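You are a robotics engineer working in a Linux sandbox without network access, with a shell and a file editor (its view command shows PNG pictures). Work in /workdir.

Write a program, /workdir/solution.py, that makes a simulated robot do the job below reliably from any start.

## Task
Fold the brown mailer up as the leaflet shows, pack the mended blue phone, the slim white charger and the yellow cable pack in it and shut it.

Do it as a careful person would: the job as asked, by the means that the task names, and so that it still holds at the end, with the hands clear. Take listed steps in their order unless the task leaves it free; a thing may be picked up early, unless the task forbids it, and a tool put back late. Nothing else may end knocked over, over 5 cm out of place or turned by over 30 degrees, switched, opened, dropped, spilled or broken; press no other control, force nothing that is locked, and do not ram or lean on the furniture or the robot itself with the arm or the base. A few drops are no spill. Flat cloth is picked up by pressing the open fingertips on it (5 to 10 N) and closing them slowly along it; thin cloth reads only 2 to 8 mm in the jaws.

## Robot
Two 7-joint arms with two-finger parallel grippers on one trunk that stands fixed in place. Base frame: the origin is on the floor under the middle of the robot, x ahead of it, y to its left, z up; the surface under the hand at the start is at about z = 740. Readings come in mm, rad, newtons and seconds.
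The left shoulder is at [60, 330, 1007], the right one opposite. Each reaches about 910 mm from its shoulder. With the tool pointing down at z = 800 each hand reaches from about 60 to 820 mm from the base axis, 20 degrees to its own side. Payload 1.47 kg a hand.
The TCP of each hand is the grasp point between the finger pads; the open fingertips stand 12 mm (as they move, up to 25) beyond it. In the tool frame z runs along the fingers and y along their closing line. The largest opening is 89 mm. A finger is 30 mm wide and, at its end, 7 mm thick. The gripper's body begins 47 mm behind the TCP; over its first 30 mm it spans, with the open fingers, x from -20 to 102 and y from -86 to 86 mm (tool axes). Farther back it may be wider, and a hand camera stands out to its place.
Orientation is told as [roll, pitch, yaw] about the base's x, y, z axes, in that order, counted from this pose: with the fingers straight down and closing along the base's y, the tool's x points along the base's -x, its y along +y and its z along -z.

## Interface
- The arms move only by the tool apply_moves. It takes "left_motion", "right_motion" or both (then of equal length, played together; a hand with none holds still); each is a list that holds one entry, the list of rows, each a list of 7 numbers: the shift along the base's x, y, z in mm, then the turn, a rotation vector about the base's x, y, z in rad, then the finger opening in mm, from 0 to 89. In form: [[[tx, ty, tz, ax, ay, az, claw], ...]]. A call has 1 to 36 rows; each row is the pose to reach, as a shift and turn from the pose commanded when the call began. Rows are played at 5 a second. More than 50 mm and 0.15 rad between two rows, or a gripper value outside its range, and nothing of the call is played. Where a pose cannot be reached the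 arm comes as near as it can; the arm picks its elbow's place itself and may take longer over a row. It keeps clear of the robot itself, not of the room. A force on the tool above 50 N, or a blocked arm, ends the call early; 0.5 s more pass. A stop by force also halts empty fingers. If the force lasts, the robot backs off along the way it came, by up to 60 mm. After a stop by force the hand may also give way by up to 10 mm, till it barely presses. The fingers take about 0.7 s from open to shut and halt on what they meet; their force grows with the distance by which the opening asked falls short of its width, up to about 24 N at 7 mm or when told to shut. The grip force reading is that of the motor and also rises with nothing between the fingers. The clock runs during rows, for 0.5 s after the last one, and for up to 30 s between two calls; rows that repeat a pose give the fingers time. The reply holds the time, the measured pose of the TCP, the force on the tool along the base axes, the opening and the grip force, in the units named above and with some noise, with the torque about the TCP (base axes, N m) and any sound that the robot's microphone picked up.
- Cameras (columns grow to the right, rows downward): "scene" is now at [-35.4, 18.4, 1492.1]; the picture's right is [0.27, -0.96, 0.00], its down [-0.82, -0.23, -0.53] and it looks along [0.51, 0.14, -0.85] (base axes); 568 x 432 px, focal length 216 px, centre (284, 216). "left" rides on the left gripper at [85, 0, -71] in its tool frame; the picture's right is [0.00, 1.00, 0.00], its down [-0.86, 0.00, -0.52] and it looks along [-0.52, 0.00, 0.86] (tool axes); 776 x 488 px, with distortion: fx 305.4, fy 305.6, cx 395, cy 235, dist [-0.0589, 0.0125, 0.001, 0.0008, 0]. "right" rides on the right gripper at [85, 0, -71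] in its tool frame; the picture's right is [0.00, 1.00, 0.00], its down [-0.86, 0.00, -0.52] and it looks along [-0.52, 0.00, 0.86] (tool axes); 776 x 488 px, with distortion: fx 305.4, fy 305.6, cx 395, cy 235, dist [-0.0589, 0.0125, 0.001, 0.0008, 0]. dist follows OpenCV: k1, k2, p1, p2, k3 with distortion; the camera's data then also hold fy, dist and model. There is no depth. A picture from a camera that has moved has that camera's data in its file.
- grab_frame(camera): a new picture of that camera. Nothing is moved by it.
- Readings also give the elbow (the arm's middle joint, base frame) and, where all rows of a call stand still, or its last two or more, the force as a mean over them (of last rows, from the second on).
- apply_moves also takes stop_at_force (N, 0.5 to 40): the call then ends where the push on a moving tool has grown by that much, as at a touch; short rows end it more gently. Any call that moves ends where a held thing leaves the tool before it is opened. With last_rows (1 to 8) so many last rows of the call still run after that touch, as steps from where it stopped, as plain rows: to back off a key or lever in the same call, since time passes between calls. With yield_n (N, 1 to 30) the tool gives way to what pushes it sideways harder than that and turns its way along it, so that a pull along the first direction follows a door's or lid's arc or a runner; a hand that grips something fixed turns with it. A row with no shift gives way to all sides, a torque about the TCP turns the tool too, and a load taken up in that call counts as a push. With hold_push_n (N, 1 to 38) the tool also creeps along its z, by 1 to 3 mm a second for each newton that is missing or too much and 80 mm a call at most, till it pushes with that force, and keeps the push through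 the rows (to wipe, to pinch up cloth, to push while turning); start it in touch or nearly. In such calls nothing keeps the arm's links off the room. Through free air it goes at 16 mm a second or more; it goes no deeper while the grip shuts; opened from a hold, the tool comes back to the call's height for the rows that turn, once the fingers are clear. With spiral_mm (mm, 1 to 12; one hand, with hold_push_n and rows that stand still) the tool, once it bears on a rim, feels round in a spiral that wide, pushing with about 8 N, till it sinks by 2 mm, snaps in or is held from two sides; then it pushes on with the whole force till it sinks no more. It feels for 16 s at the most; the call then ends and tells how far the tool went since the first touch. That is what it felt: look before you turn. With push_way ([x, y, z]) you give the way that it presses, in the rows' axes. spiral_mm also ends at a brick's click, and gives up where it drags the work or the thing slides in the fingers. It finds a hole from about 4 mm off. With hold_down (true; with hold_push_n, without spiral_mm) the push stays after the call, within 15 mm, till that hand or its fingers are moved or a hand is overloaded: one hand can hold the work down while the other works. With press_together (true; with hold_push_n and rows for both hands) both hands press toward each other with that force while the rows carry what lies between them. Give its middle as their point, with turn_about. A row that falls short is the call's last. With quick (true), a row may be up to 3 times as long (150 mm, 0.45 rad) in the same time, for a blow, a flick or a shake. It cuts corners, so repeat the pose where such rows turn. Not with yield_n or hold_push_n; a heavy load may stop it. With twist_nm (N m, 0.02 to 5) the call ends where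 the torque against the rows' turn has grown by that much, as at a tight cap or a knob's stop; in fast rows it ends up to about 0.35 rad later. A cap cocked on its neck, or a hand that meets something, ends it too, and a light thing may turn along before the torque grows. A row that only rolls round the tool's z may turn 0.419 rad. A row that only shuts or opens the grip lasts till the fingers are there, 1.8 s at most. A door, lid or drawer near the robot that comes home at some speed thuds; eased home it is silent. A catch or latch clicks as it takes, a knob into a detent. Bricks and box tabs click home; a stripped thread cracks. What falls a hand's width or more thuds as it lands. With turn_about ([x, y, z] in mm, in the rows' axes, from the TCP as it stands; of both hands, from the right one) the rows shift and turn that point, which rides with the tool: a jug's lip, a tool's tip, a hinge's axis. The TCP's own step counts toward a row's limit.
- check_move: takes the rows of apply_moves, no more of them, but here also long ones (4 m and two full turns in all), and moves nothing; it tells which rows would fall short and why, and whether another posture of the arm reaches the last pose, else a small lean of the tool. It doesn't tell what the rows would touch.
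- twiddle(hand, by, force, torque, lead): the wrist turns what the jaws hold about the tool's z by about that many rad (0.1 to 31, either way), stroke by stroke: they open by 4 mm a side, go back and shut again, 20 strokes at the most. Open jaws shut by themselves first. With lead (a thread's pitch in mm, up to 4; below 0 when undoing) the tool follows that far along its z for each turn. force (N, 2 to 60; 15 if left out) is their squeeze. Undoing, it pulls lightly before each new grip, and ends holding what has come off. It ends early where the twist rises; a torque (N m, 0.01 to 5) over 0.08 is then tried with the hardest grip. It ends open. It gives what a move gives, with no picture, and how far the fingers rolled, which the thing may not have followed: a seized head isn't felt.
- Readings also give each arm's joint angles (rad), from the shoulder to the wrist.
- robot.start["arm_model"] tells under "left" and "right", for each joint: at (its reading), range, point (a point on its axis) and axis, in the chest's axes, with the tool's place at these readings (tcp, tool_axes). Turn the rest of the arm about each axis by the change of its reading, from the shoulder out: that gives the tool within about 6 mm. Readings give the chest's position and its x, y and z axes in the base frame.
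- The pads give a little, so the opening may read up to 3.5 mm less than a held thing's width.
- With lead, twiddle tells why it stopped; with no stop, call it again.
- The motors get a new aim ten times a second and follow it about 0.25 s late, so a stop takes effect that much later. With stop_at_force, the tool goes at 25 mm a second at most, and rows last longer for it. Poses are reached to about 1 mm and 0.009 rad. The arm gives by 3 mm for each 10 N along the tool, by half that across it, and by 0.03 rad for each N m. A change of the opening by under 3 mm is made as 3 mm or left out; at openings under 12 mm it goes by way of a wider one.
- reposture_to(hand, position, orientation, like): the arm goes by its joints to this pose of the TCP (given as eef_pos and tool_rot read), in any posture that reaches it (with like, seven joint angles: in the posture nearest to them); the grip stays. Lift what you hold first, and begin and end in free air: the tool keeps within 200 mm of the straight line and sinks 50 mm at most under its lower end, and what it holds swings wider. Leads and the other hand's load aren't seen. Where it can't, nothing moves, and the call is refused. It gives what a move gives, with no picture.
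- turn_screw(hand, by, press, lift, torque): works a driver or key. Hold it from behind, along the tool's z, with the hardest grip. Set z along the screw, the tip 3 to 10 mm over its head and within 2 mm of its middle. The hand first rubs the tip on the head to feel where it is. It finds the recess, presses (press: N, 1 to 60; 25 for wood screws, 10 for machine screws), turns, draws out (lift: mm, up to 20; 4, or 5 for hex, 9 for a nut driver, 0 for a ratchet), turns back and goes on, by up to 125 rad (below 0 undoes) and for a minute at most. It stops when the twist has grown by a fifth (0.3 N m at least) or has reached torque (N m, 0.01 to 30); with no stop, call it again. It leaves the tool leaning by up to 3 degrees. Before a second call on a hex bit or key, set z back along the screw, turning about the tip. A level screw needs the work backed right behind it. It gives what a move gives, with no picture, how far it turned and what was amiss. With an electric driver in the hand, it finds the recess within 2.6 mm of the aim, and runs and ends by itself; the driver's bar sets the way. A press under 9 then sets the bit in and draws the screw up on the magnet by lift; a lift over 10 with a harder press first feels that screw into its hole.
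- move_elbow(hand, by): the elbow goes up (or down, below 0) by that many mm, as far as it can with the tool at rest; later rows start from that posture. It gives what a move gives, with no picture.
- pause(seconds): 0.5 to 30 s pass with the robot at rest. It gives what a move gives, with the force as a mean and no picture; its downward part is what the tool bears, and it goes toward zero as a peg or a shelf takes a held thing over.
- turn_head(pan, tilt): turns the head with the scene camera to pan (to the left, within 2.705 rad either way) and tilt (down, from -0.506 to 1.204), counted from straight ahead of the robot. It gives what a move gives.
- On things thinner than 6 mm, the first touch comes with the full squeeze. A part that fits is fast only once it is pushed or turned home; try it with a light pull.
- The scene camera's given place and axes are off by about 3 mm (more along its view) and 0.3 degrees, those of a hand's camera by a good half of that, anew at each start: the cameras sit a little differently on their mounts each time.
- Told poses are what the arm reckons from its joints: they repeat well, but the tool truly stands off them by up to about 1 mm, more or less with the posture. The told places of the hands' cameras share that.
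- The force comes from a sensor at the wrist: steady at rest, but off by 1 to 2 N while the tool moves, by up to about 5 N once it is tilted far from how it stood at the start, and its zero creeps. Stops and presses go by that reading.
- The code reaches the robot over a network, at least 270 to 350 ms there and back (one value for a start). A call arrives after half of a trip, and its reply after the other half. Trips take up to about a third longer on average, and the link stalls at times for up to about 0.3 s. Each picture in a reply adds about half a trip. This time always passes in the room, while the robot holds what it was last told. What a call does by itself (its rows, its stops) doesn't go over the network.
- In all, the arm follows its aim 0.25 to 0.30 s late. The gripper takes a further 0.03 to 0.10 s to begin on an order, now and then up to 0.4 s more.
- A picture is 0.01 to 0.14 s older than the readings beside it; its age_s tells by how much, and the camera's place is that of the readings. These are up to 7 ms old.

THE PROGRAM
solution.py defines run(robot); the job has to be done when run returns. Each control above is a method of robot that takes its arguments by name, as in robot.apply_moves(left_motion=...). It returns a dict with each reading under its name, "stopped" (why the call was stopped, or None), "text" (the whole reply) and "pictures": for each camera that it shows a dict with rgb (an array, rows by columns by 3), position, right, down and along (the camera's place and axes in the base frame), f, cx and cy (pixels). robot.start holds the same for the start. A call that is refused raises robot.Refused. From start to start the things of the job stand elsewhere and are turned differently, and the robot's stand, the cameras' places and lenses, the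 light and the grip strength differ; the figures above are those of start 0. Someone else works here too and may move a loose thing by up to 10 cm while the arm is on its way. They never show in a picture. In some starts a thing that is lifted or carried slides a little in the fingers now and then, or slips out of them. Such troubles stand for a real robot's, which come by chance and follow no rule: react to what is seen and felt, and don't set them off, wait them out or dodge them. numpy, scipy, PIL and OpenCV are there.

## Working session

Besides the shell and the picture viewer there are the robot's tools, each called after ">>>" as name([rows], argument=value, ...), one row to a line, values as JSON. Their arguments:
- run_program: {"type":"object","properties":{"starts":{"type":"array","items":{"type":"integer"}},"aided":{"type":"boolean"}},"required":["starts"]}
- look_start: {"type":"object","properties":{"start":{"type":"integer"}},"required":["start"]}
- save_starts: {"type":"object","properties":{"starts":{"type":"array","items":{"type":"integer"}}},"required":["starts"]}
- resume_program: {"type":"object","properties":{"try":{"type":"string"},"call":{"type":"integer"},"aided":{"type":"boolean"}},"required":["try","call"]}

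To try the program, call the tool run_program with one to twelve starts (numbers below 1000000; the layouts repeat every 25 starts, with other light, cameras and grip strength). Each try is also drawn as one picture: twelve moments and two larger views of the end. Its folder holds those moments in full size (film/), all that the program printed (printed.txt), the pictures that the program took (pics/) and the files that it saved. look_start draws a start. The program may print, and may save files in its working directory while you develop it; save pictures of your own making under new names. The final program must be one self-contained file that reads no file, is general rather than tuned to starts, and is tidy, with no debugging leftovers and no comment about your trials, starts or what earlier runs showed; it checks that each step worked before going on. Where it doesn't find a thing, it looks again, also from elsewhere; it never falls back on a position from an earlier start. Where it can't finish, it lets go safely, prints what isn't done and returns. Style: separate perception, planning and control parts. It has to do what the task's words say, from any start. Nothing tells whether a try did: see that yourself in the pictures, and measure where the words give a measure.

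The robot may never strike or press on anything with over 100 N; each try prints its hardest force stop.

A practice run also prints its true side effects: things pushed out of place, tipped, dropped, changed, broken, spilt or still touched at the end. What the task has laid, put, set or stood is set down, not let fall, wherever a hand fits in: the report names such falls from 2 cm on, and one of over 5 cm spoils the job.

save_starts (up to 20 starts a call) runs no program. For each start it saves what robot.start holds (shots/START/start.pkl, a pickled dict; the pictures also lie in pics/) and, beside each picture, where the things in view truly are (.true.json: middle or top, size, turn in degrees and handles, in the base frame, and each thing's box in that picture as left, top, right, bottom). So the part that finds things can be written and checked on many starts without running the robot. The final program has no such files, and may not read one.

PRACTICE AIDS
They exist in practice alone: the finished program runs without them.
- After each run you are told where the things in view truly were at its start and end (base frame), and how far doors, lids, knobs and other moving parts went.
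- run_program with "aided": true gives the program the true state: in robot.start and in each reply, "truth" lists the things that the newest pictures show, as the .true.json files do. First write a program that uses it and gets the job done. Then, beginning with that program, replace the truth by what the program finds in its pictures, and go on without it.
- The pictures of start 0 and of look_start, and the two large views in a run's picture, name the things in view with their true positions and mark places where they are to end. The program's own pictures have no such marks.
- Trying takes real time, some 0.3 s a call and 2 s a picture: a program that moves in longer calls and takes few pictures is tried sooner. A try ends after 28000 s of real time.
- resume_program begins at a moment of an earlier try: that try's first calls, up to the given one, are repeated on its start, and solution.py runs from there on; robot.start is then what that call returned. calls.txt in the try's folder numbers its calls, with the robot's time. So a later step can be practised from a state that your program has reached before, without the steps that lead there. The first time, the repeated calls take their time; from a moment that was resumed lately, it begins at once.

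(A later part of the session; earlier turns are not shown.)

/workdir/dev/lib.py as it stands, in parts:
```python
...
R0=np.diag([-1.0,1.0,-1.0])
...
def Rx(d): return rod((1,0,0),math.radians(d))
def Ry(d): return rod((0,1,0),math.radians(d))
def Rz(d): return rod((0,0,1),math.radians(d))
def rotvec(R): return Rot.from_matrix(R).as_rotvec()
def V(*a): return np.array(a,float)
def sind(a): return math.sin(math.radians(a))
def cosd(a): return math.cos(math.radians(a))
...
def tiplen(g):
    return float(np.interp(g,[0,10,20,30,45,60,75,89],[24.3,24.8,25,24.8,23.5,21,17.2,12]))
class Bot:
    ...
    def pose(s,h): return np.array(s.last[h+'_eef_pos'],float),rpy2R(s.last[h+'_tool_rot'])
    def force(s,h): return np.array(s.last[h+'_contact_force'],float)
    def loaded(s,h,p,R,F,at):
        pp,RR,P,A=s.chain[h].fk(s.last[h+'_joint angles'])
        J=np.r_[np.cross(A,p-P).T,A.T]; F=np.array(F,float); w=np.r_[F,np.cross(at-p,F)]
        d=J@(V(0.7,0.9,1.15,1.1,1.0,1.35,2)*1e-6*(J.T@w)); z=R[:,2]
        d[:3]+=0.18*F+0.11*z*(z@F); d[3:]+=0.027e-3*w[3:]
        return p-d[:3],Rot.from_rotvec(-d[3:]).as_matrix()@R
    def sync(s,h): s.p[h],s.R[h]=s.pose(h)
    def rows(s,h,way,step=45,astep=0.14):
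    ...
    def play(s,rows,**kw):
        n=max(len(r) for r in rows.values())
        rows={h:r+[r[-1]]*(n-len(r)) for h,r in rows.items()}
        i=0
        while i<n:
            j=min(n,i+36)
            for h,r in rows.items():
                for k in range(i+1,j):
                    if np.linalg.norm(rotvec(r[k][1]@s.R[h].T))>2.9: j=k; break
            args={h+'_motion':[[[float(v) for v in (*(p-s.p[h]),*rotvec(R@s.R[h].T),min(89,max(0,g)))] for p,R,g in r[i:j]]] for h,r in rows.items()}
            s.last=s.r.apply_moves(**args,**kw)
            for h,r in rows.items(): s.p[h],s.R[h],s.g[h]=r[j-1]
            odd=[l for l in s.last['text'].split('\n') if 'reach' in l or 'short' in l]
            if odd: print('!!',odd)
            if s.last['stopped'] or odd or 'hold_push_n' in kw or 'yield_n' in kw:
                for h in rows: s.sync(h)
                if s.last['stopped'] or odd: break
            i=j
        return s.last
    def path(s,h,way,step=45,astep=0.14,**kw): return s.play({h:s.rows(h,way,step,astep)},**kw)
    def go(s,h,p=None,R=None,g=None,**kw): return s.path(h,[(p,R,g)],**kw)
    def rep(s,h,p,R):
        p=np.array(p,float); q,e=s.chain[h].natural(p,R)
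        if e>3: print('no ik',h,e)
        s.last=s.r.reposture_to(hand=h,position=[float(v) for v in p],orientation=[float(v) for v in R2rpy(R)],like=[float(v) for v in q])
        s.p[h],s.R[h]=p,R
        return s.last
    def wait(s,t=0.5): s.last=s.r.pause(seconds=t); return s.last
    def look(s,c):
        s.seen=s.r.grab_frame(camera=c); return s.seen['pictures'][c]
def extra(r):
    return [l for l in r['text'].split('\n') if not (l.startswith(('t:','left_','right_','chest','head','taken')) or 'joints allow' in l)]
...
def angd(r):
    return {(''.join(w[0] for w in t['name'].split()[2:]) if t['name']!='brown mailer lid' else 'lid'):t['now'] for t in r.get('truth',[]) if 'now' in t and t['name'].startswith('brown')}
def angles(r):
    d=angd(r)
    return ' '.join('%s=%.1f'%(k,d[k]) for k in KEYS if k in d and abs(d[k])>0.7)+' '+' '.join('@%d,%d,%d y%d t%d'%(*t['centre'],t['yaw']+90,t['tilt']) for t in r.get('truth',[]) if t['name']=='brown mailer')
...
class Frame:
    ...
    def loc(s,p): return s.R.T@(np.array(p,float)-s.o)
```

>>> run_program(starts=[0])

```text
start 0: the program ran to its end; ended at 39 s after 20 calls; force stops 0; side effects: none; picture: runs/020_start0/film.png
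truly, at the start (base frame, mm): brown mailer middle [423.0, 274.0, 741.0], turned -108.0 degrees; mended blue phone middle [585.0, -119.0, 754.0], turned 172.0 degrees; brown mailer inside top [427.0, 273.0, 743.0], turned -108.0 degrees; slim white charger middle [491.0, -106.0, 754.0], turned 172.0 degrees; yellow cable pack middle [406.0, -95.0, 754.0], turned 82.0 degrees; small job board middle [486.0, -106.0, 759.0], turned 82.0 degrees; brown mailer back wall middle [513.0, 246.0, 741.0], turned to -0.0 degrees (shut 90.0, open 0.0); brown mailer lid middle [601.0, 218.0, 741.0], turned to -0.0 degrees (shut 90.0, open 0.0); brown mailer right back ear middle [474.0, 125.0, 741.0], turned to 0.0 degrees (shut 90.0, open 0.0); brown mailer left back ear middle [550.0, 368.0, 741.0], turned to 0.0 degrees (shut 90.0, open 0.0); brown mailer right outer wall middle [383.0, 144.0, 741.0], turned to 0.0 degrees (shut 90.0, open 0.0); brown mailer left outer wall middle [464.0, 404.0, 741.0], turned to 0.0 degrees (shut 90.0, open 0.0); brown mailer front wall middle [334.0, 302.0, 741.0], turned to 0.0 degrees (shut 90.0, open 0.0); brown mailer right inner wall middle [361.0, 77.0, 741.0], turned to 0.0 degrees (shut 90.0, open 0.0); brown mailer right lid wing middle [567.0, 107.0, 741.0], turned to 0.0 degrees (shut 90.0, open 0.0); brown mailer left lid wing middle [637.0, 329.0, 741.0], turned to 0.0 degrees (shut 90.0, open 0.0)
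truly, at the end (base frame, mm): brown mailer middle [423.0, 274.0, 741.0], turned -108.0 degrees; mended blue phone middle [585.0, -119.0, 754.0], turned 172.0 degrees; brown mailer inside top [427.0, 273.0, 743.0], turned -108.0 degrees; slim white charger middle [491.0, -106.0, 754.0], turned 172.0 degrees; yellow cable pack middle [406.0, -95.0, 754.0], turned 82.0 degrees; brown mailer front wall middle [334.0, 302.0, 741.0], turned to 0.0 degrees (shut 90.0, open 0.0); brown mailer left front ear middle [373.0, 424.0, 741.0], turned to -0.0 degrees (shut 90.0, open 0.0); brown mailer left outer wall middle [464.0, 404.0, 741.0], turned to 0.0 degrees (shut 90.0, open 0.0); brown mailer right front ear middle [297.0, 180.0, 741.0], turned to -0.0 degrees (shut 90.0, open 0.0); brown mailer left wall top middle [475.0, 438.0, 741.0], turned to 0.0 degrees (shut 90.0, open 0.0); brown mailer left inner wall middle [486.0, 472.0, 741.0], turned to 0.0 degrees (shut 90.0, open 0.0); brown mailer right outer wall middle [383.0, 144.0, 741.0], turned to 0.0 degrees (shut 90.0, open 0.0); small job board middle [486.0, -106.0, 759.0], turned 82.0 degrees; brown mailer back wall middle [513.0, 246.0, 741.0], turned to -0.0 degrees (shut 90.0, open 0.0); brown mailer left back ear middle [550.0, 368.0, 741.0], turned to 0.0 degrees (shut 90.0, open 0.0); brown mailer right wall top middle [372.0, 110.0, 741.0], turned to 0.0 degrees (shut 90.0, open 0.0)
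truly, parts that move: brown mailer back wall turns from 90 (shut) to 0 (open) degrees: -0 at the start, -0 to -0 on the way, -0 at the end; brown mailer lid turns from 90 (shut) to 0 (open) degrees: -0 at the start, -0 to -0 on the way, -0 at the end; brown mailer right back ear turns from 90 (shut) to 0 (open) degrees: 0 at the start, 0 to 0 on the way, 0 at the end; brown mailer left back ear turns from 90 (shut) to 0 (open) degrees: 0 at the start, 0 to 0 on the way, 0 at the end; brown mailer right outer wall turns from 90 (shut) to 0 (open) degrees: 0 at the start, 0 to 0 on the way, 0 at the end; brown mailer left outer wall turns from 90 (shut) to 0 (open) degrees: 0 at the start, 0 to 0 on the way, 0 at the end; brown mailer front wall turns from 90 (shut) to 0 (open) degrees: 0 at the start, 0 to 0 on the way, 0 at the end; brown mailer right inner wall turns from 90 (shut) to 0 (open) degrees: 0 at the start, 0 to 0 on the way, 0 at the end
2 2 [-135.5   49.5    3.4] [-134.8   50.2   -0.1] [-0.4 -0.1  0.2] ["stopped in row 4 (left hand): the force on the tool changed by as much as was asked; the commanded pose now lies on the row's line, as far along as the tool got"]
2 2 [-135.7   49.6    3.9] [-135.2   49.8    0.2] [-0.2 -0.1  0.5] ["stopped in row 4 (left hand): the force on the tool changed by as much as was asked; the commanded pose now lies on the row's line, as far along as the tool got"]
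1 2 [-134.7   49.9    4. ] [-134.8   50.     0.2] [-0.3  0.1  1.2] ["stopped in row 6 (left hand): the force on the tool changed by as much as was asked; the commanded pose now lies on the row's line, as far along as the tool got"]
1 2 [-135.2   50.     3.2] [-134.9   49.9   -0.1] [-0.5  0.1  0.7] ["stopped in row 6 (left hand): the force on the tool changed by as much as was asked; the commanded pose now lies on the row's line, as far along as the tool got"]
0.5 2 [-135.4   49.6    4. ] [-135.4   49.7    0.2] [-0.3 -0.1 -0.4] ["stopped in row 11 (left hand): the force on the tool changed by as much as was asked; the commanded pose now lies on the row's line, as far along as the tool got"]
0.5 2 [-134.8   50.2    3.6] [-135.1   49.9   -0.2] [-0.2 -0.2 -0.1] ["stopped in row 9 (left hand): the force on the tool changed by as much as was asked; the commanded pose now lies on the row's line, as far along as the tool got"]
0.25 2 [-135.2   50.     4.3] [-134.1   50.7    0. ] [-0.3  0.3  1.7] ["stopped in row 20 (left hand): the force on the tool changed by as much as was asked; the commanded pose now lies on the row's line, as far along as the tool got"]
1 1 [-136.2   49.4    3.9] [-135.5   49.8    0.1] [ 0.  -0.2  0.4] ["stopped in row 6 (left hand): the force on the tool changed by as much as was asked; the commanded pose now lies on the row's line, as far along as the tool got"]
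1 4 [-136.1   49.6    3.8] [-134.6   50.3    0.4] [-0.4 -0.3  0.3] ["stopped in row 6 (left hand): the force on the tool changed by as much as was asked; the commanded pose now lies on the row's line, as far along as the tool got"]
```

```bash
cd /workdir; python3 - <<'EOF'
s=open('dev/lib.py').read()
old=s[s.index("            for h,r in rows.items(): s.p[h],s.R[h],s.g[h]=r[j-1]"):s.index("            i=j\n")]
new='''            odd=[l for l in s.last['text'].split('\\n') if 'reach' in l or 'short' in l or 'passed' in l]
            if odd: print('!!',odd)
            for h,r in rows.items():
                line=[(s.p[h],s.R[h],s.g[h])]+r[i:j]
                s.p[h],s.R[h],s.g[h]=r[j-1]
                p=s.pose(h)[0]
                if s.last['stopped'] and 'row\\'s line' in s.last['stopped']:
                    best=None
                    for a,c in zip(line,line[1:]):
                        d=c[0]-a[0]; t=np.clip((p-a[0])@d/max(d@d,1e-9),-20 if a is line[0] else 0,1); q=a[0]+t*d
                        if best is None or np.linalg.norm(q-p)<best[0]: best=(np.linalg.norm(q-p),q,a,c,max(t,0))
                    _,s.p[h],a,c,t=best
                    s.R[h]=Rot.from_rotvec(t*rotvec(c[1]@a[1].T)).as_matrix()@a[1]; s.g[h]=c[2]
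                elif s.last['stopped'] or odd or 'hold_push_n' in kw or 'yield_n' in kw: s.sync(h); s.note=extra(s.last)
            if s.last['stopped'] or odd: break
'''
s=s.replace(old,new)
open('dev/lib.py','w').write(s)
EOF
cat > dev/e1.py <<'EOF'
def run(robot):
    b=Bot(robot); F=Frame(423.3,274.2,-17.5)
    P,H='left','right'
    def tcp(p,R,g=0): return F.p(p)-tiplen(g)*R[:,2]
    def tip(h=P):
        p,R=b.pose(h); return F.loc(p+tiplen(b.g[h])*R[:,2]+15*R[:,0])
    def rep(tag,h=P):
        t=tip(h); f=F.R.T@b.force(h); M=((t[0]+61.5)*f[2]-(t[2]-1.5)*f[0])
        print(tag,'tip',t,'F',f,'M %.0f'%M,'H',F.R.T@b.force(H),angles(b.last),(b.last['stopped'] or '')[:60])
    def at(E,lean):
        R=F.R@Ry(-lean)@Rz(180)@R0
        return tcp(E,R)-15*R[:,0],R,0
    v=50
    b.go('left',g=0); b.rep('left',*at([-135,v,100],0)[:2])
    RL=F.R@Rx(25)@Rz(-20)@R0
    b.go(H,tcp([30,-60,100],RL),RL,0)
    b.go(H,tcp([30,-60,12],RL)); b.go(H,tcp([30,-60,2],RL),stop_at_force=3,step=1)
    b.go(H,*b.loaded(H,b.p[H],RL,V(0,0,25),F.p(30,-60,3)),step=3); rep('hold',H)
    b.look('scene')
    b.path(P,[at([-133,v,20],0),at([-133,v,3],0)]); b.path(P,[at([-133,v,-3],0)],stop_at_force=2,step=0.7); rep('table')
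    z0=tip()[2]
    r=65
    def arc(th,r): return V(-61.5-r*cosd(th)-1.5*sind(th),v,z0+1.5+r*sind(th)-1.5*cosd(th))
    b.path(P,[at([-127,v,z0-0.2],0)],step=2); rep('near')
    b.path(P,[(None,None,None)]*8,hold_push_n=9,push_way=list(F.R@V(1,0,0))); rep('push'); print(b.note)
    for a0,a1 in ((0,5),(5,10),(10,20),(20,30),(30,42)):
        d=F.R@(arc(a1,r)-arc(a0,r)); m=(a0+a1)/2-5
        b.go(P,b.p[P]+d,step=2,hold_push_n=9,push_way=list(F.R@V(cosd(m),0,-sind(m)))); rep(a1)
        if angd(b.last)['fw']<1: return
    b.go(P,b.p[P]+F.R@V(-25,0,0),step=3); rep('free')
    b.path(P,[at([-140,v,30],30),at([-140,v,17],30)]); rep('low')
    for top in (60,90,105,120,135):
        cur=angd(b.last)['fw']
        pts=[at(arc(th,50),30+min(th,60)/4) for th in np.arange(max(20,cur-8),top+1,5)]+[at(arc(top,50),45)]
        b.path(P,pts); rep(top)
        b.path(P,pts[::-1]); rep('back')
    b.wait(20); rep('20s')
EOF
cat dev/lib.py dev/e1.py > solution.py
```

```text
(no output)
```

>>> run_program(starts=[0], aided=true)

```text
start 0: the program ran to its end; ended at 104 s after 29 calls; force stops 0; side effects: mailer is still touched; picture: runs/021_start0/film.png
truly, at the start (base frame, mm): brown mailer middle [423.0, 274.0, 741.0], turned -108.0 degrees; mended blue phone middle [585.0, -119.0, 754.0], turned 172.0 degrees; brown mailer inside top [427.0, 273.0, 743.0], turned -108.0 degrees; slim white charger middle [491.0, -106.0, 754.0], turned 172.0 degrees; yellow cable pack middle [406.0, -95.0, 754.0], turned 82.0 degrees; small job board middle [486.0, -106.0, 759.0], turned 82.0 degrees; brown mailer back wall middle [513.0, 246.0, 741.0], turned to -0.0 degrees (shut 90.0, open 0.0); brown mailer lid middle [601.0, 218.0, 741.0], turned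 to -0.0 degrees (shut 90.0, open 0.0); brown mailer right back ear middle [474.0, 125.0, 741.0], turned to 0.0 degrees (shut 90.0, open 0.0); brown mailer left back ear middle [550.0, 368.0, 741.0], turned to 0.0 degrees (shut 90.0, open 0.0); brown mailer right outer wall middle [383.0, 144.0, 741.0], turned to 0.0 degrees (shut 90.0, open 0.0); brown mailer left outer wall middle [464.0, 404.0, 741.0], turned to 0.0 degrees (shut 90.0, open 0.0); brown mailer front wall middle [334.0, 302.0, 741.0], turned to 0.0 degrees (shut 90.0, open 0.0); brown mailer right inner wall middle [361.0, 77.0, 741.0], turned to 0.0 degrees (shut 90.0, open 0.0); brown mailer right lid wing middle [567.0, 107.0, 741.0], turned to 0.0 degrees (shut 90.0, open 0.0); brown mailer left lid wing middle [637.0, 329.0, 741.0], turned to 0.0 degrees (shut 90.0, open 0.0)
truly, at the end (base frame, mm): brown mailer middle [436.0, 272.0, 741.0], turned -112.0 degrees; mended blue phone middle [585.0, -119.0, 754.0], turned 172.0 degrees; brown mailer inside top [440.0, 271.0, 743.0], turned -112.0 degrees; slim white charger middle [491.0, -106.0, 754.0], turned 172.0 degrees; yellow cable pack middle [406.0, -95.0, 754.0], turned 82.0 degrees; brown mailer right outer wall middle [386.0, 146.0, 741.0], turned to 0.0 degrees (shut 90.0, open 0.0); brown mailer front wall middle [349.0, 307.0, 742.0], turned to 1.1 degrees (shut 90.0, open 0.0); brown mailer right back ear middle [476.0, 119.0, 742.0], turned to 0.0 degrees (shut 90.0, open 0.0); brown mailer back wall middle [524.0, 237.0, 741.0], turned to 0.0 degrees (shut 90.0, open 0.0); brown mailer right wall top middle [373.0, 112.0, 742.0], turned to -0.0 degrees (shut 90.0, open 0.0); brown mailer left front ear middle [397.0, 425.0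, 742.0], turned to -0.0 degrees (shut 90.0, open 0.0); brown mailer right front ear middle [303.0, 188.0, 742.0], turned to 0.0 degrees (shut 90.0, open 0.0); brown mailer right inner wall middle [360.0, 79.0, 742.0], turned to -0.0 degrees (shut 90.0, open 0.0); brown mailer right lid wing middle [568.0, 95.0, 742.0], turned to 0.0 degrees (shut 90.0, open 0.0); brown mailer lid middle [610.0, 203.0, 742.0], turned to -0.0 degrees (shut 90.0, open 0.0); brown mailer left outer wall middle [486.0, 399.0, 742.0], turned to 0.0 degrees (shut 90.0, open 0.0)
truly, parts that move: brown mailer back wall turns from 90 (shut) to 0 (open) degrees: -0 at the start, -0 to -0 on the way, 0 at the end; brown mailer lid turns from 90 (shut) to 0 (open) degrees: -0 at the start, -0 to -0 on the way, -0 at the end; brown mailer right back ear turns from 90 (shut) to 0 (open) degrees: 0 at the start, 0 to 0 on the way, 0 at the end; brown mailer left back ear turns from 90 (shut) to 0 (open) degrees: 0 at the start, 0 to 0 on the way, 0 at the end; brown mailer right outer wall turns from 90 (shut) to 0 (open) degrees: 0 at the start, 0 to 0 on the way, 0 at the end; brown mailer left outer wall turns from 90 (shut) to 0 (open) degrees: 0 at the start, 0 to 0 on the way, 0 at the end; brown mailer front wall turns from 90 (shut) to 0 (open) degrees: 0 at the start, 0 to 1.2 on the way, 1.1 at the end; brown mailer right inner wall turns from 90 (shut) to 0 (open) degrees: 0 at the start, 0 to 0 on the way, -0 at the end
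hold tip [ 16.2 -55.5   7.4] F [ 1.8  1.9 24.4] M 1885 H [ 1.8  1.9 24.4]  @424,274,741 y-18 t0 
table tip [-133.    49.6    0.1] F [-1.5 -0.4  2. ] M -145 H [0.7 0.2 3.4]  @423,274,741 y-17 t0 stopped in row 7 (left hand): the force on the tool changed 
near tip [-127.1   50.7   -0.1] F [-1.1  0.2  2.3] M -153 H [1.  0.9 3.1]  @424,274,741 y-17 t0 
push tip [-114.7   50.2   -0. ] F [-4.   1.4  1.8] M -102 H [2.4 0.8 3.2]  @433,272,741 y-20 t0 
[]
5 tip [-109.4   50.4    4.9] F [-0.7 -0.5  0. ] M 2 H [2.7 1.5 3.2] fw=1.2 @436,271,741 y-22 t0 
10 tip [-97.8  50.1  10.3] F [-0.4 -0.1  0. ] M 3 H [2.6 1.4 3.3] fw=1.2 @436,271,741 y-22 t0 
20 tip [-73.1  50.   18.1] F [-0.1  0.1 -0.1] M 3 H [2.3 1.4 3.2] fw=1.2 @436,272,741 y-22 t0 
30 tip [-51.8  50.   22. ] F [-0.4  0.1  0.1] M 10 H [2.5 1.6 3.2] fw=1.2 @436,272,741 y-22 t0 
42 tip [-29.2  49.9  24.4] F [-0.6  0.2 -0.3] M 4 H [1.9 0.8 3.7] fw=1.2 @436,272,741 y-22 t0 
free tip [-54.1  50.1  24.4] F [-0.4 -0.2  0. ] M 10 H [2.6 1.1 3.2] fw=1.2 @436,272,741 y-22 t0 
low tip [-140.4   49.3   17.8] F [ 0.1  0.4 -0.1] M 7 H [0.5 0.7 4.4] fw=1.2 @436,272,741 y-22 t0 
60 tip [-88.4  50.5  43.7] F [-0.3  1.  -0.8] M 34 H [0.2 1.5 3.9] fw=1.2 @436,272,741 y-22 t0 
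back tip [-109.1   50.3   18.1] F [-0.2  0.4 -0.4] M 23 H [0.5 1.5 4. ] fw=1.2 @436,272,741 y-22 t0 
90 tip [-63.3  50.3  51.4] F [-0.1  0.6 -0.6] M 5 H [0.5 1.7 4.1] fw=1.1 @436,272,741 y-22 t0 
back tip [-109.5   49.7   17.5] F [-0.1  0.6 -0.1] M 6 H [0.6 0.8 4.1] fw=1.1 @436,272,741 y-22 t0 
105 tip [-49.6  50.5  50.1] F [-0.3  0.3 -0.5] M 9 H [0.5 1.8 4. ] fw=1.1 @436,272,741 y-22 t0 
back tip [-109.3   49.8   17.3] F [ 0.2 -0.  -1.1] M 49 H [0.3 1.1 4.3] fw=1.1 @436,272,741 y-22 t0 
120 tip [-37.8  50.3  45.9] F [-0.   0.4 -0.8] M -18 H [0.3 1.9 4. ] fw=1.1 @436,272,741 y-22 t0 
back tip [-108.6   49.9   17.8] F [-0.2  0.5 -0.5] M 26 H [0.3 1.4 4.1] fw=1.1 @436,272,741 y-22 t0 
135 tip [-27.   50.4  38.1] F [ 0.   0.5 -0.6] M -22 H [0.6 2.1 4. ] fw=1.1 @436,272,741 y-22 t0 
back tip [-109.3   50.3   17.4] F [-0.3  0.1 -0.4] M 25 H [0.4 1.8 3.9] fw=1.1 @436,272,741 y-22 t0 
20s tip [-109.3   50.3   17.3] F [-0.1  0.3 -0.3] M 16 H [0.7 1.9 3.8] fw=1.1 @436,272,741 y-22 t0
```

```bash
cd /workdir; python3 - <<'EOF'
s=open('dev/e1.py').read()
s=s.replace("step=3); rep('hold',H)","step=3); b.path(H,[(None,None,None)]*3,hold_push_n=25,push_way=[0,0,-1],hold_down=True); rep('hold',H)")
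s=s.replace("['fw']<1: return","['fw']<2: return")
open('dev/e1.py','w').write(s)
EOF
cat dev/lib.py dev/e1.py > solution.py
```

```text
(no output)
```

>>> run_program(starts=[0], aided=true)

```text
start 0: the program ran to its end; ended at 27 s after 14 calls; force stops 0; side effects: mailer is still touched; picture: runs/022_start0/film.png
truly, at the start (base frame, mm): brown mailer middle [423.0, 274.0, 741.0], turned -108.0 degrees; mended blue phone middle [585.0, -119.0, 754.0], turned 172.0 degrees; brown mailer inside top [427.0, 273.0, 743.0], turned -108.0 degrees; slim white charger middle [491.0, -106.0, 754.0], turned 172.0 degrees; yellow cable pack middle [406.0, -95.0, 754.0], turned 82.0 degrees; small job board middle [486.0, -106.0, 759.0], turned 82.0 degrees; brown mailer back wall middle [513.0, 246.0, 741.0], turned to -0.0 degrees (shut 90.0, open 0.0); brown mailer lid middle [601.0, 218.0, 741.0], turned to -0.0 degrees (shut 90.0, open 0.0); brown mailer right back ear middle [474.0, 125.0, 741.0], turned to 0.0 degrees (shut 90.0, open 0.0); brown mailer left back ear middle [550.0, 368.0, 741.0], turned to 0.0 degrees (shut 90.0, open 0.0); brown mailer right outer wall middle [383.0, 144.0, 741.0], turned to 0.0 degrees (shut 90.0, open 0.0); brown mailer left outer wall middle [464.0, 404.0, 741.0], turned to 0.0 degrees (shut 90.0, open 0.0); brown mailer front wall middle [334.0, 302.0, 741.0], turned to 0.0 degrees (shut 90.0, open 0.0); brown mailer right inner wall middle [361.0, 77.0, 741.0], turned to 0.0 degrees (shut 90.0, open 0.0); brown mailer right lid wing middle [567.0, 107.0, 741.0], turned to 0.0 degrees (shut 90.0, open 0.0); brown mailer left lid wing middle [637.0, 329.0, 741.0], turned to 0.0 degrees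 (shut 90.0, open 0.0)
truly, at the end (base frame, mm): brown mailer middle [425.0, 274.0, 741.0], turned -108.0 degrees; mended blue phone middle [585.0, -119.0, 754.0], turned 172.0 degrees; brown mailer inside top [429.0, 273.0, 743.0], turned -108.0 degrees; slim white charger middle [491.0, -106.0, 754.0], turned 172.0 degrees; yellow cable pack middle [406.0, -95.0, 754.0], turned 82.0 degrees; brown mailer front wall middle [336.0, 303.0, 742.0], turned to 0.5 degrees (shut 90.0, open 0.0); brown mailer right outer wall middle [383.0, 145.0, 741.0], turned to 0.0 degrees (shut 90.0, open 0.0); brown mailer right back ear middle [473.0, 124.0, 742.0], turned to 0.0 degrees (shut 90.0, open 0.0); brown mailer left front ear middle [376.0, 424.0, 742.0], turned to 0.0 degrees (shut 90.0, open 0.0); brown mailer back wall middle [514.0, 245.0, 742.0], turned to 0.1 degrees (shut 90.0, open 0.0); brown mailer right wall top middle [371.0, 111.0, 742.0], turned to -0.0 degrees (shut 90.0, open 0.0); brown mailer right front ear middle [297.0, 182.0, 742.0], turned to 0.0 degrees (shut 90.0, open 0.0); brown mailer right inner wall middle [360.0, 77.0, 742.0], turned to -0.0 degrees (shut 90.0, open 0.0); brown mailer left outer wall middle [467.0, 404.0, 742.0], turned to 0.2 degrees (shut 90.0, open 0.0); brown mailer right lid wing middle [567.0, 106.0, 742.0], turned to 0.0 degrees (shut 90.0, open 0.0); brown mailer lid middle [602.0, 216.0, 742.0], turned to -0.0 degrees (shut 90.0, open 0.0)
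truly, parts that move: brown mailer back wall turns from 90 (shut) to 0 (open) degrees: -0 at the start, -0 to 0.1 on the way, 0.1 at the end; brown mailer lid turns from 90 (shut) to 0 (open) degrees: -0 at the start, -0 to -0 on the way, -0 at the end; brown mailer right back ear turns from 90 (shut) to 0 (open) degrees: 0 at the start, 0 to 0 on the way, 0 at the end; brown mailer left back ear turns from 90 (shut) to 0 (open) degrees: 0 at the start, 0 to 0 on the way, 0 at the end; brown mailer right outer wall turns from 90 (shut) to 0 (open) degrees: 0 at the start, 0 to 0 on the way, 0 at the end; brown mailer left outer wall turns from 90 (shut) to 0 (open) degrees: 0 at the start, 0 to 0.2 on the way, 0.2 at the end; brown mailer front wall turns from 90 (shut) to 0 (open) degrees: 0 at the start, 0 to 2.8 on the way, 0.5 at the end; brown mailer right inner wall turns from 90 (shut) to 0 (open) degrees: 0 at the start, 0 to 0 on the way, -0 at the end
hold tip [ 16.2 -55.4   7.3] F [ 1.7  1.3 25.5] M 1972 H [ 1.7  1.3 25.5]  @424,274,741 y-18 t0 
table tip [-133.1   49.4    0.1] F [-0.3 -0.4  0. ] M -0 H [ 1.6  1.2 25.6]  @424,274,741 y-18 t0 stopped in row 7 (left hand): the force on the tool changed 
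near tip [-126.7   49.8   -0.2] F [-0.5  0.7  1.7] M -112 H [ 1.6  1.1 25.3]  @424,274,741 y-18 t0 
push tip [-126.    49.7   -0.5] F [-9.7  2.   4.7] M -322 H [ 1.8  1.6 25.1]  @424,274,741 y-18 t0 
[]
5 tip [-126.    49.8    3.1] F [-7.3  3.1 -0.9] M 70 H [ 1.6  1.1 25.2] fw=2.8 @424,274,741 y-18 t0 
10 tip [-119.6   49.4   10.7] F [-0.4 -0.1  0.1] M -2 H [ 1.6  1.8 24.9]  @425,274,741 y-18 t0
```

```bash
cd /workdir; cat > dev/e1.py <<'EOF'
def run(robot):
    b=Bot(robot); F=Frame(423.3,274.2,-17.5)
    P,H='left','right'
    def tcp(p,R,g=0): return F.p(p)-tiplen(g)*R[:,2]
    def tip(h=P):
        p,R=b.pose(h); return F.loc(p+tiplen(b.g[h])*R[:,2]+15*R[:,0])
    def rep(tag,h=P):
        t=tip(h); f=F.R.T@b.force(h); M=((t[0]+61.5)*f[2]-(t[2]-1.5)*f[0])
        print(tag,'tip',t,'F',f,'M %.0f'%M,'H',F.R.T@b.force(H),angles(b.last),(b.last['stopped'] or '')[:60])
    def at(E,lean):
        R=F.R@Ry(-lean)@Rz(180)@R0
        return tcp(E,R)-15*R[:,0],R,0
    v=50
    b.go('left',g=0); b.rep('left',*at([-135,v,100],0)[:2])
    RL=F.R@Rx(25)@Rz(-20)@R0
    b.go(H,tcp([30,-60,100],RL),RL,0)
    b.go(H,tcp([30,-60,12],RL)); b.go(H,tcp([30,-60,2],RL),stop_at_force=3,step=1)
    b.go(H,*b.loaded(H,b.p[H],RL,V(0,0,34),F.p(30,-60,3)),step=3); b.path(H,[(None,None,None)]*3,hold_push_n=34,push_way=[0,0,-1],hold_down=True); rep('hold',H)
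    b.look('scene')
    b.path(P,[at([-133,v,20],0),at([-133,v,3],0)]); b.path(P,[at([-133,v,-3],0)],stop_at_force=2,step=0.7); rep('table')
    z0=tip()[2]
    r=64.3
    def arc(th,r): return V(-61.5-r*cosd(th)-1.5*sind(th),v,z0+1.5+r*sind(th)-1.5*cosd(th))
    def ld(th,N,Pp):
        p,R,g=at(arc(th,r),0)
        return (*b.loaded(P,p,R,F.R@V(-N*cosd(th)-Pp*sind(th),0,N*sind(th)-Pp*cosd(th)),F.p(arc(th,r))),0)
    b.path(P,[at([-127,v,z0-0.2],0),ld(0,16,-2)],step=1.5); rep('near')
    for th in (2,4,6,8,10,13,16,20,25,30,36,42):
        b.path(P,[ld(th,16,min(3,th/5))],step=2); rep(th)
        if th>4 and angd(b.last)['fw']<2: return
    b.go(P,b.p[P]+F.R@V(-25,0,0),step=3); rep('free')
    b.path(P,[at([-140,v,30],30),at([-140,v,17],30)]); rep('low')
    for top in (60,90,105,120,135):
        cur=angd(b.last)['fw']
        pts=[at(arc(th,50),30+min(th,60)/4) for th in np.arange(max(20,cur-8),top+1,5)]+[at(arc(top,50),45)]
        b.path(P,pts); rep(top)
        b.path(P,pts[::-1]); rep('back')
    b.wait(20); rep('20s')
EOF
cat dev/lib.py dev/e1.py > solution.py
```

```text
(no output)
```

>>> run_program(starts=[0], aided=true)

```text
start 0: the program ran to its end; ended at 30 s after 16 calls; force stops 0; side effects: mailer is still touched; picture: runs/023_start0/film.png
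truly, at the start (base frame, mm): brown mailer middle [423.0, 274.0, 741.0], turned -108.0 degrees; mended blue phone middle [585.0, -119.0, 754.0], turned 172.0 degrees; brown mailer inside top [427.0, 273.0, 743.0], turned -108.0 degrees; slim white charger middle [491.0, -106.0, 754.0], turned 172.0 degrees; yellow cable pack middle [406.0, -95.0, 754.0], turned 82.0 degrees; small job board middle [486.0, -106.0, 759.0], turned 82.0 degrees; brown mailer back wall middle [513.0, 246.0, 741.0], turned to -0.0 degrees (shut 90.0, open 0.0); brown mailer lid middle [601.0, 218.0, 741.0], turned to -0.0 degrees (shut 90.0, open 0.0); brown mailer right back ear middle [474.0, 125.0, 741.0], turned to 0.0 degrees (shut 90.0, open 0.0); brown mailer left back ear middle [550.0, 368.0, 741.0], turned to 0.0 degrees (shut 90.0, open 0.0); brown mailer right outer wall middle [383.0, 144.0, 741.0], turned to 0.0 degrees (shut 90.0, open 0.0); brown mailer left outer wall middle [464.0, 404.0, 741.0], turned to 0.0 degrees (shut 90.0, open 0.0); brown mailer front wall middle [334.0, 302.0, 741.0], turned to 0.0 degrees (shut 90.0, open 0.0); brown mailer right inner wall middle [361.0, 77.0, 741.0], turned to 0.0 degrees (shut 90.0, open 0.0); brown mailer right lid wing middle [567.0, 107.0, 741.0], turned to 0.0 degrees (shut 90.0, open 0.0); brown mailer left lid wing middle [637.0, 329.0, 741.0], turned to 0.0 degrees (shut 90.0, open 0.0)
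truly, at the end (base frame, mm): brown mailer middle [428.0, 274.0, 741.0], turned -109.0 degrees; mended blue phone middle [585.0, -119.0, 754.0], turned 172.0 degrees; brown mailer inside top [432.0, 273.0, 743.0], turned -109.0 degrees; slim white charger middle [491.0, -106.0, 754.0], turned 172.0 degrees; yellow cable pack middle [406.0, -95.0, 754.0], turned 82.0 degrees; brown mailer front wall middle [339.0, 305.0, 742.0], turned to 0.0 degrees (shut 90.0, open 0.0); brown mailer right outer wall middle [382.0, 146.0, 742.0], turned to 0.1 degrees (shut 90.0, open 0.0); brown mailer right back ear middle [473.0, 123.0, 742.0], turned to 0.0 degrees (shut 90.0, open 0.0); brown mailer back wall middle [517.0, 243.0, 742.0], turned to 0.1 degrees (shut 90.0, open 0.0); brown mailer left front ear middle [383.0, 425.0, 742.0], turned to -0.0 degrees (shut 90.0, open 0.0); brown mailer right wall top middle [370.0, 112.0, 742.0], turned to -0.0 degrees (shut 90.0, open 0.0); brown mailer right front ear middle [298.0, 185.0, 742.0], turned to 0.0 degrees (shut 90.0, open 0.0); brown mailer right inner wall middle [359.0, 79.0, 742.0], turned to -0.0 degrees (shut 90.0, open 0.0); brown mailer right lid wing middle [566.0, 102.0, 742.0], turned to 0.0 degrees (shut 90.0, open 0.0); brown mailer left outer wall middle [473.0, 402.0, 742.0], turned to 0.5 degrees (shut 90.0, open 0.0); brown mailer lid middle [604.0, 212.0, 742.0], turned to -0.1 degrees (shut 90.0, open 0.0)
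truly, parts that move: brown mailer back wall turns from 90 (shut) to 0 (open) degrees: -0 at the start, -0 to 0.1 on the way, 0.1 at the end; brown mailer lid turns from 90 (shut) to 0 (open) degrees: -0 at the start, -0.1 to -0 on the way, -0.1 at the end; brown mailer right back ear turns from 90 (shut) to 0 (open) degrees: 0 at the start, 0 to 0 on the way, 0 at the end; brown mailer left back ear turns from 90 (shut) to 0 (open) degrees: 0 at the start, 0 to 0 on the way, 0 at the end; brown mailer right outer wall turns from 90 (shut) to 0 (open) degrees: 0 at the start, 0 to 0.1 on the way, 0.1 at the end; brown mailer left outer wall turns from 90 (shut) to 0 (open) degrees: 0 at the start, 0 to 0.5 on the way, 0.5 at the end; brown mailer front wall turns from 90 (shut) to 0 (open) degrees: 0 at the start, 0 to 6.4 on the way, 0 at the end; brown mailer right inner wall turns from 90 (shut) to 0 (open) degrees: 0 at the start, 0 to 0 on the way, -0 at the end
hold tip [ 16.1 -55.4   6.9] F [ 0.5  0.7 33.6] M 2606 H [ 0.5  0.7 33.6]  @424,274,741 y-18 t0 
table tip [-133.4   49.     0.1] F [-0.4 -0.   0.3] M -22 H [ 0.3  0.7 33.5]  @424,274,741 y-18 t0 stopped in row 8 (left hand): the force on the tool changed 
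near tip [-122.6   52.3    0.4] F [-11.8   5.2   0.3] M -32 H [ 1.3  1.1 34.3]  @426,274,741 y-19 t0 
2 tip [-121.5   53.2    3.7] F [-10.5   4.9  -1. ] M 83 H [ 1.9  0.6 35.1] fw=3.1 @427,274,741 y-19 t0 
4 tip [-121.4   52.6    5.7] F [-9.   4.2 -0.8] M 85 H [ 1.8  0.9 34. ] fw=4.4 @427,274,741 y-19 t0 
6 tip [-120.5   52.     8. ] F [-8.6  2.4 -0.9] M 109 H [ 2.   0.9 34. ] fw=6.3 @427,274,742 y-19 t0 
8 tip [-119.9   51.6   10.7] F [-5.1 -0.5 -1.7] M 146 H [ 2.8  4.8 28.5] fw=6.4 @428,274,741 y-19 t0 
10 tip [-115.2   52.5   14.9] F [-0.3 -0.2  0. ] M 3 H [ 2.1  0.8 34.1]  @428,274,741 y-19 t0
```

```bash
cd /workdir; cat > dev/e1.py <<'EOF'
def run(robot):
    b=Bot(robot); F=Frame(423.3,274.2,-17.5)
    P,H='left','right'
    def tcp(p,R,g=0): return F.p(p)-tiplen(g)*R[:,2]
    mode=['side']
    def off(R): return 15*R[:,0] if mode[0]=='side' else -30*R[:,1]*np.sign(R[:,1]@F.R[:,0])
    def tip(h=P):
        p,R=b.pose(h); return F.loc(p+tiplen(b.g[h])*R[:,2]+off(R))
    def rep(tag,h=P):
        t=tip(h); f=F.R.T@b.force(h)
        print(tag,'tip',t,'F',f,angles(b.last),(b.last['stopped'] or '')[:60])
    def at(E,lean=0):
        if mode[0]=='side': R=F.R@Ry(-lean)@Rz(180)@R0; g=0
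        else: R=F.R@Ry(-lean-4)@Rz(270)@R0; g=60
        return tcp(E,R,g)-off(R),R,g
    v=30
    b.go('left',g=0); b.rep('left',*at([-135,v,100],0)[:2])
    RL=F.R@Ry(15)@Rx(30)@Rz(-90)@R0
    RL=F.R@Ry(15)@Rx(30)@Rz(-180)@R0
    b.go(H,g=0); b.rep(H,tcp([10,10,100],RL),RL)
    b.go(H,tcp([10,10,16],RL)); b.go(H,tcp([10,10,2],RL),stop_at_force=3,step=1)
    b.go(H,*b.loaded(H,b.p[H],RL,V(0,0,34),F.p(10,10,3)),step=3); b.path(H,[(None,None,None)]*3,hold_push_n=34,push_way=[0,0,-1],hold_down=True); rep('hold',H)
    b.look('scene')
    def arc(th,r=65): return V(-61.5-r*cosd(th)-1.5*sind(th),v,1.5+r*sind(th)-1.5*cosd(th))
    for m in ('side','pad'):
      mode[0]=m
      b.path(P,[at([-135,v,60])])
      for N,step in ((8,1),(8,3),(12,1),(12,3),(12,7),(16,3)):
        b.path(P,[at([-133,v,20]),at([-133,v,3])]); b.path(P,[at([-133,v,-3])],stop_at_force=2,step=0.7)
        z0=tip()[2]
        b.path(P,[at([-127,v,z0-0.2])],step=2)
        b.path(P,[(None,None,None)]*8,hold_push_n=N,push_way=list(F.R@V(1,0,0))); rep('   push')
        d=F.R@(arc(13)-arc(0))
        b.go(P,b.p[P]+d,step=step,hold_push_n=N,push_way=list(F.R@V(1,0,-0.05))); rep((m,N,step))
        b.go(P,b.p[P]+F.R@V(-15,0,5))
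EOF
cat dev/lib.py dev/e1.py > solution.py
```

```text
(no output)
```

>>> run_program(starts=[0], aided=true)

```text
start 0: the program ran to its end; ended at 164 s after 83 calls; force stops 0; side effects: mailer is still touched; picture: runs/024_start0/film.png
truly, at the start (base frame, mm): brown mailer middle [423.0, 274.0, 741.0], turned -108.0 degrees; mended blue phone middle [585.0, -119.0, 754.0], turned 172.0 degrees; brown mailer inside top [427.0, 273.0, 743.0], turned -108.0 degrees; slim white charger middle [491.0, -106.0, 754.0], turned 172.0 degrees; yellow cable pack middle [406.0, -95.0, 754.0], turned 82.0 degrees; small job board middle [486.0, -106.0, 759.0], turned 82.0 degrees; brown mailer back wall middle [513.0, 246.0, 741.0], turned to -0.0 degrees (shut 90.0, open 0.0); brown mailer lid middle [601.0, 218.0, 741.0], turned to -0.0 degrees (shut 90.0, open 0.0); brown mailer right back ear middle [474.0, 125.0, 741.0], turned to 0.0 degrees (shut 90.0, open 0.0); brown mailer left back ear middle [550.0, 368.0, 741.0], turned to 0.0 degrees (shut 90.0, open 0.0); brown mailer right outer wall middle [383.0, 144.0, 741.0], turned to 0.0 degrees (shut 90.0, open 0.0); brown mailer left outer wall middle [464.0, 404.0, 741.0], turned to 0.0 degrees (shut 90.0, open 0.0); brown mailer front wall middle [334.0, 302.0, 741.0], turned to 0.0 degrees (shut 90.0, open 0.0); brown mailer right inner wall middle [361.0, 77.0, 741.0], turned to 0.0 degrees (shut 90.0, open 0.0); brown mailer right lid wing middle [567.0, 107.0, 741.0], turned to 0.0 degrees (shut 90.0, open 0.0); brown mailer left lid wing middle [637.0, 329.0, 741.0], turned to 0.0 degrees (shut 90.0, open 0.0)
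truly, at the end (base frame, mm): brown mailer middle [426.0, 273.0, 741.0], turned -107.0 degrees; mended blue phone middle [585.0, -119.0, 754.0], turned 172.0 degrees; brown mailer inside top [430.0, 272.0, 743.0], turned -107.0 degrees; slim white charger middle [491.0, -106.0, 754.0], turned 172.0 degrees; yellow cable pack middle [406.0, -95.0, 754.0], turned 82.0 degrees; brown mailer front wall middle [337.0, 300.0, 741.0], turned to 0.0 degrees (shut 90.0, open 0.0); brown mailer back wall middle [516.0, 245.0, 742.0], turned to 0.0 degrees (shut 90.0, open 0.0); brown mailer left front ear middle [375.0, 422.0, 742.0], turned to 0.0 degrees (shut 90.0, open 0.0); brown mailer right outer wall middle [387.0, 143.0, 742.0], turned to 0.3 degrees (shut 90.0, open 0.0); brown mailer left outer wall middle [466.0, 403.0, 742.0], turned to 0.4 degrees (shut 90.0, open 0.0); brown mailer right back ear middle [478.0, 124.0, 742.0], turned to 0.1 degrees (shut 90.0, open 0.0); brown mailer left back ear middle [552.0, 368.0, 742.0], turned to 0.0 degrees (shut 90.0, open 0.0); brown mailer right front ear middle [300.0, 178.0, 742.0], turned to 0.0 degrees (shut 90.0, open 0.0); brown mailer right wall top middle [376.0, 109.0, 742.0], turned to -0.1 degrees (shut 90.0, open 0.0); brown mailer lid middle [605.0, 218.0, 742.0], turned to -0.1 degrees (shut 90.0, open 0.0); brown mailer left wall top middle [477.0, 437.0, 742.0], turned to -0.0 degrees (shut 90.0, open 0.0)
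truly, parts that move: brown mailer back wall turns from 90 (shut) to 0 (open) degrees: -0 at the start, -0 to 0.1 on the way, 0 at the end; brown mailer lid turns from 90 (shut) to 0 (open) degrees: -0 at the start, -0.1 to -0 on the way, -0.1 at the end; brown mailer right back ear turns from 90 (shut) to 0 (open) degrees: 0 at the start, 0 to 0.1 on the way, 0.1 at the end; brown mailer left back ear turns from 90 (shut) to 0 (open) degrees: 0 at the start, 0 to 0 on the way, 0 at the end; brown mailer right outer wall turns from 90 (shut) to 0 (open) degrees: 0 at the start, 0 to 0.4 on the way, 0.3 at the end; brown mailer left outer wall turns from 90 (shut) to 0 (open) degrees: 0 at the start, 0 to 0.4 on the way, 0.4 at the end; brown mailer front wall turns from 90 (shut) to 0 (open) degrees: 0 at the start, 0 to 10.7 on the way, 0 at the end; brown mailer right inner wall turns from 90 (shut) to 0 (open) degrees: 0 at the start, 0 to 0 on the way, 0 at the end
hold tip [24.4  9.9  3. ] F [-0.3 -0.8 34.2]  @423,274,741 y-17 t0 
   push tip [-126.2   29.5   -0.1] F [-8.6  3.7  6.6]  @424,274,741 y-17 t0 
('side', 8, 1) tip [-125.2   28.7   10.8] F [-7.   0.7 -1.8] fw=9.3 @424,274,741 y-17 t0 
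   push tip [-108.1   31.2    3.2] F [-2.7  0.1  3.9]  @424,274,741 y-17 t0 
('side', 8, 3) tip [-92.7  31.   17.1] F [-0.2 -0.1  0. ]  @424,274,741 y-17 t0 
   push tip [-125.7   30.3   -0.3] F [-13.1   3.7   9.5]  @424,274,741 y-17 t0 
('side', 12, 1) tip [-124.7   29.3   10.6] F [-10.3   2.   -1.2] fw=9.4 @424,274,741 y-17 t0 
   push tip [-92.8  31.5   3.3] F [-1.3  0.   1.7]  @424,274,741 y-17 t0 
('side', 12, 3) tip [-68.1  31.   16.4] F [-0.5 -0.2  0. ]  @424,274,741 y-17 t0 
   push tip [-125.7   30.2   -0.2] F [-12.1   3.9   6.3]  @424,274,741 y-17 t0 
('side', 12, 7) tip [-124.5   29.6   11.3] F [-10.2   3.7  -1.2] fw=10.0 @424,274,741 y-17 t0 
   push tip [-125.4   29.7    0.8] F [-15.8   4.1   3. ]  @424,274,741 y-17 t0 
('side', 16, 3) tip [-111.4   30.6   20. ] F [ 1.9 -0.1  1. ]  @426,273,741 y-17 t0 
   push tip [-122.7   29.8   -0.1] F [-7.7  0.6  3.7]  @426,273,741 y-17 t0 
('pad', 8, 1) tip [-121.5   30.    12.1] F [-7.5  0.4 -1.7] fw=10.5 @426,273,741 y-17 t0 
   push tip [-122.6   30.2   -0.1] F [-8.6  3.3  3.7]  @426,273,741 y-17 t0 
('pad', 8, 3) tip [-121.6   29.7   12.3] F [-6.8  1.5 -1.8] fw=10.7 @426,273,741 y-17 t0 
   push tip [-121.8   30.3   -0.3] F [-12.2   3.6   6.1]  @426,273,741 y-17 t0 
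('pad', 12, 1) tip [-120.9   30.    11.3] F [-11.8   3.9  -0.7] fw=10.4 @426,273,741 y-17 t0 
   push tip [-84.4  30.2   3.5] F [-0.8  0.2  0. ]  @426,273,741 y-17 t0 
('pad', 12, 3) tip [-60.8  29.8  15.7] F [-4.4 -0.  -1.4]  @426,273,741 y-17 t0 
   push tip [-122.1   30.8   -0.3] F [-12.3   4.4   3.5]  @426,273,741 y-17 t0 
('pad', 12, 7) tip [-120.7   30.5   11.8] F [-11.5   3.6  -1.2] fw=10.5 @426,273,741 y-17 t0 
   push tip [-121.    29.6   -0.5] F [-15.6   3.5   6.3]  @426,273,741 y-17 t0 
('pad', 16, 3) tip [-120.    29.3   10.8] F [-15.4   3.5  -0.4] fw=10.0 @426,273,741 y-17 t0
```

```bash
cd /workdir; python3 - <<'EOF'
s=open('dev/lib.py').read()
old="                elif s.last['stopped'] or odd or 'hold_push_n' in kw or 'yield_n' in kw: s.sync(h); s.note=extra(s.last)\n"
new='''                elif s.last['stopped'] or odd or 'yield_n' in kw: s.sync(h)
                elif 'hold_push_n' in kw: s.p[h]=s.loaded(h,p,s.R[h],s.force(h),p+20*s.R[h][:,2])[0]
                elif np.linalg.norm(s.force(h))<2.5:
                    d=p-s.p[h]; n_=np.linalg.norm(d)
                    if n_>1.0: s.p[h]=s.p[h]+d*(1-0.5/n_)
'''
assert old in s
s=s.replace(old,new)
open('dev/lib.py','w').write(s)
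s=open('dev/e1.py').read()
i=s.index("    for m in ('side','pad'):")
s=s[:i]+'''    mode[0]='pad'; N=10
    b.path(P,[at([-135,v,60])])
    b.path(P,[at([-133,v,20]),at([-133,v,3])]); b.path(P,[at([-133,v,-3])],stop_at_force=2,step=0.7)
    z0=tip()[2]
    b.path(P,[at([-127,v,z0-0.2])],step=2)
    b.path(P,[(None,None,None)]*8,hold_push_n=N,push_way=list(F.R@V(1,0,0))); rep('   push')
    for a0,a1 in ((0,15),(15,30),(30,45)):
        p=b.p[P]; m=(a0+a1)/2-8
        b.path(P,[(p+F.R@(arc(a)-arc(a0)),None,None) for a in np.linspace(a0,a1,7)[1:]],hold_push_n=N,push_way=list(F.R@V(cosd(m),0,-sind(m)))); rep(a1)
    b.go(P,b.p[P]+F.R@V(-25,0,0),step=3); rep('free')
    b.path(P,[at([-145,v,40]),(None,None,0)]); mode[0]='side'
    b.path(P,[at([-145,v,40],30),at([-140,v,17],30)]); rep('low')
    for top in (60,90,105,120,135):
        cur=angd(b.last)['fw']
        pts=[at(arc(th,50),30+min(th,60)/4) for th in np.arange(max(20,cur-8),top+1,5)]+[at(arc(top,50),45)]
        b.path(P,pts); rep(top)
        b.path(P,pts[::-1]); rep('back')
    b.wait(20); rep('20s')
'''
open('dev/e1.py','w').write(s)
EOF
cat dev/lib.py dev/e1.py > solution.py
```

```text
(no output)
```

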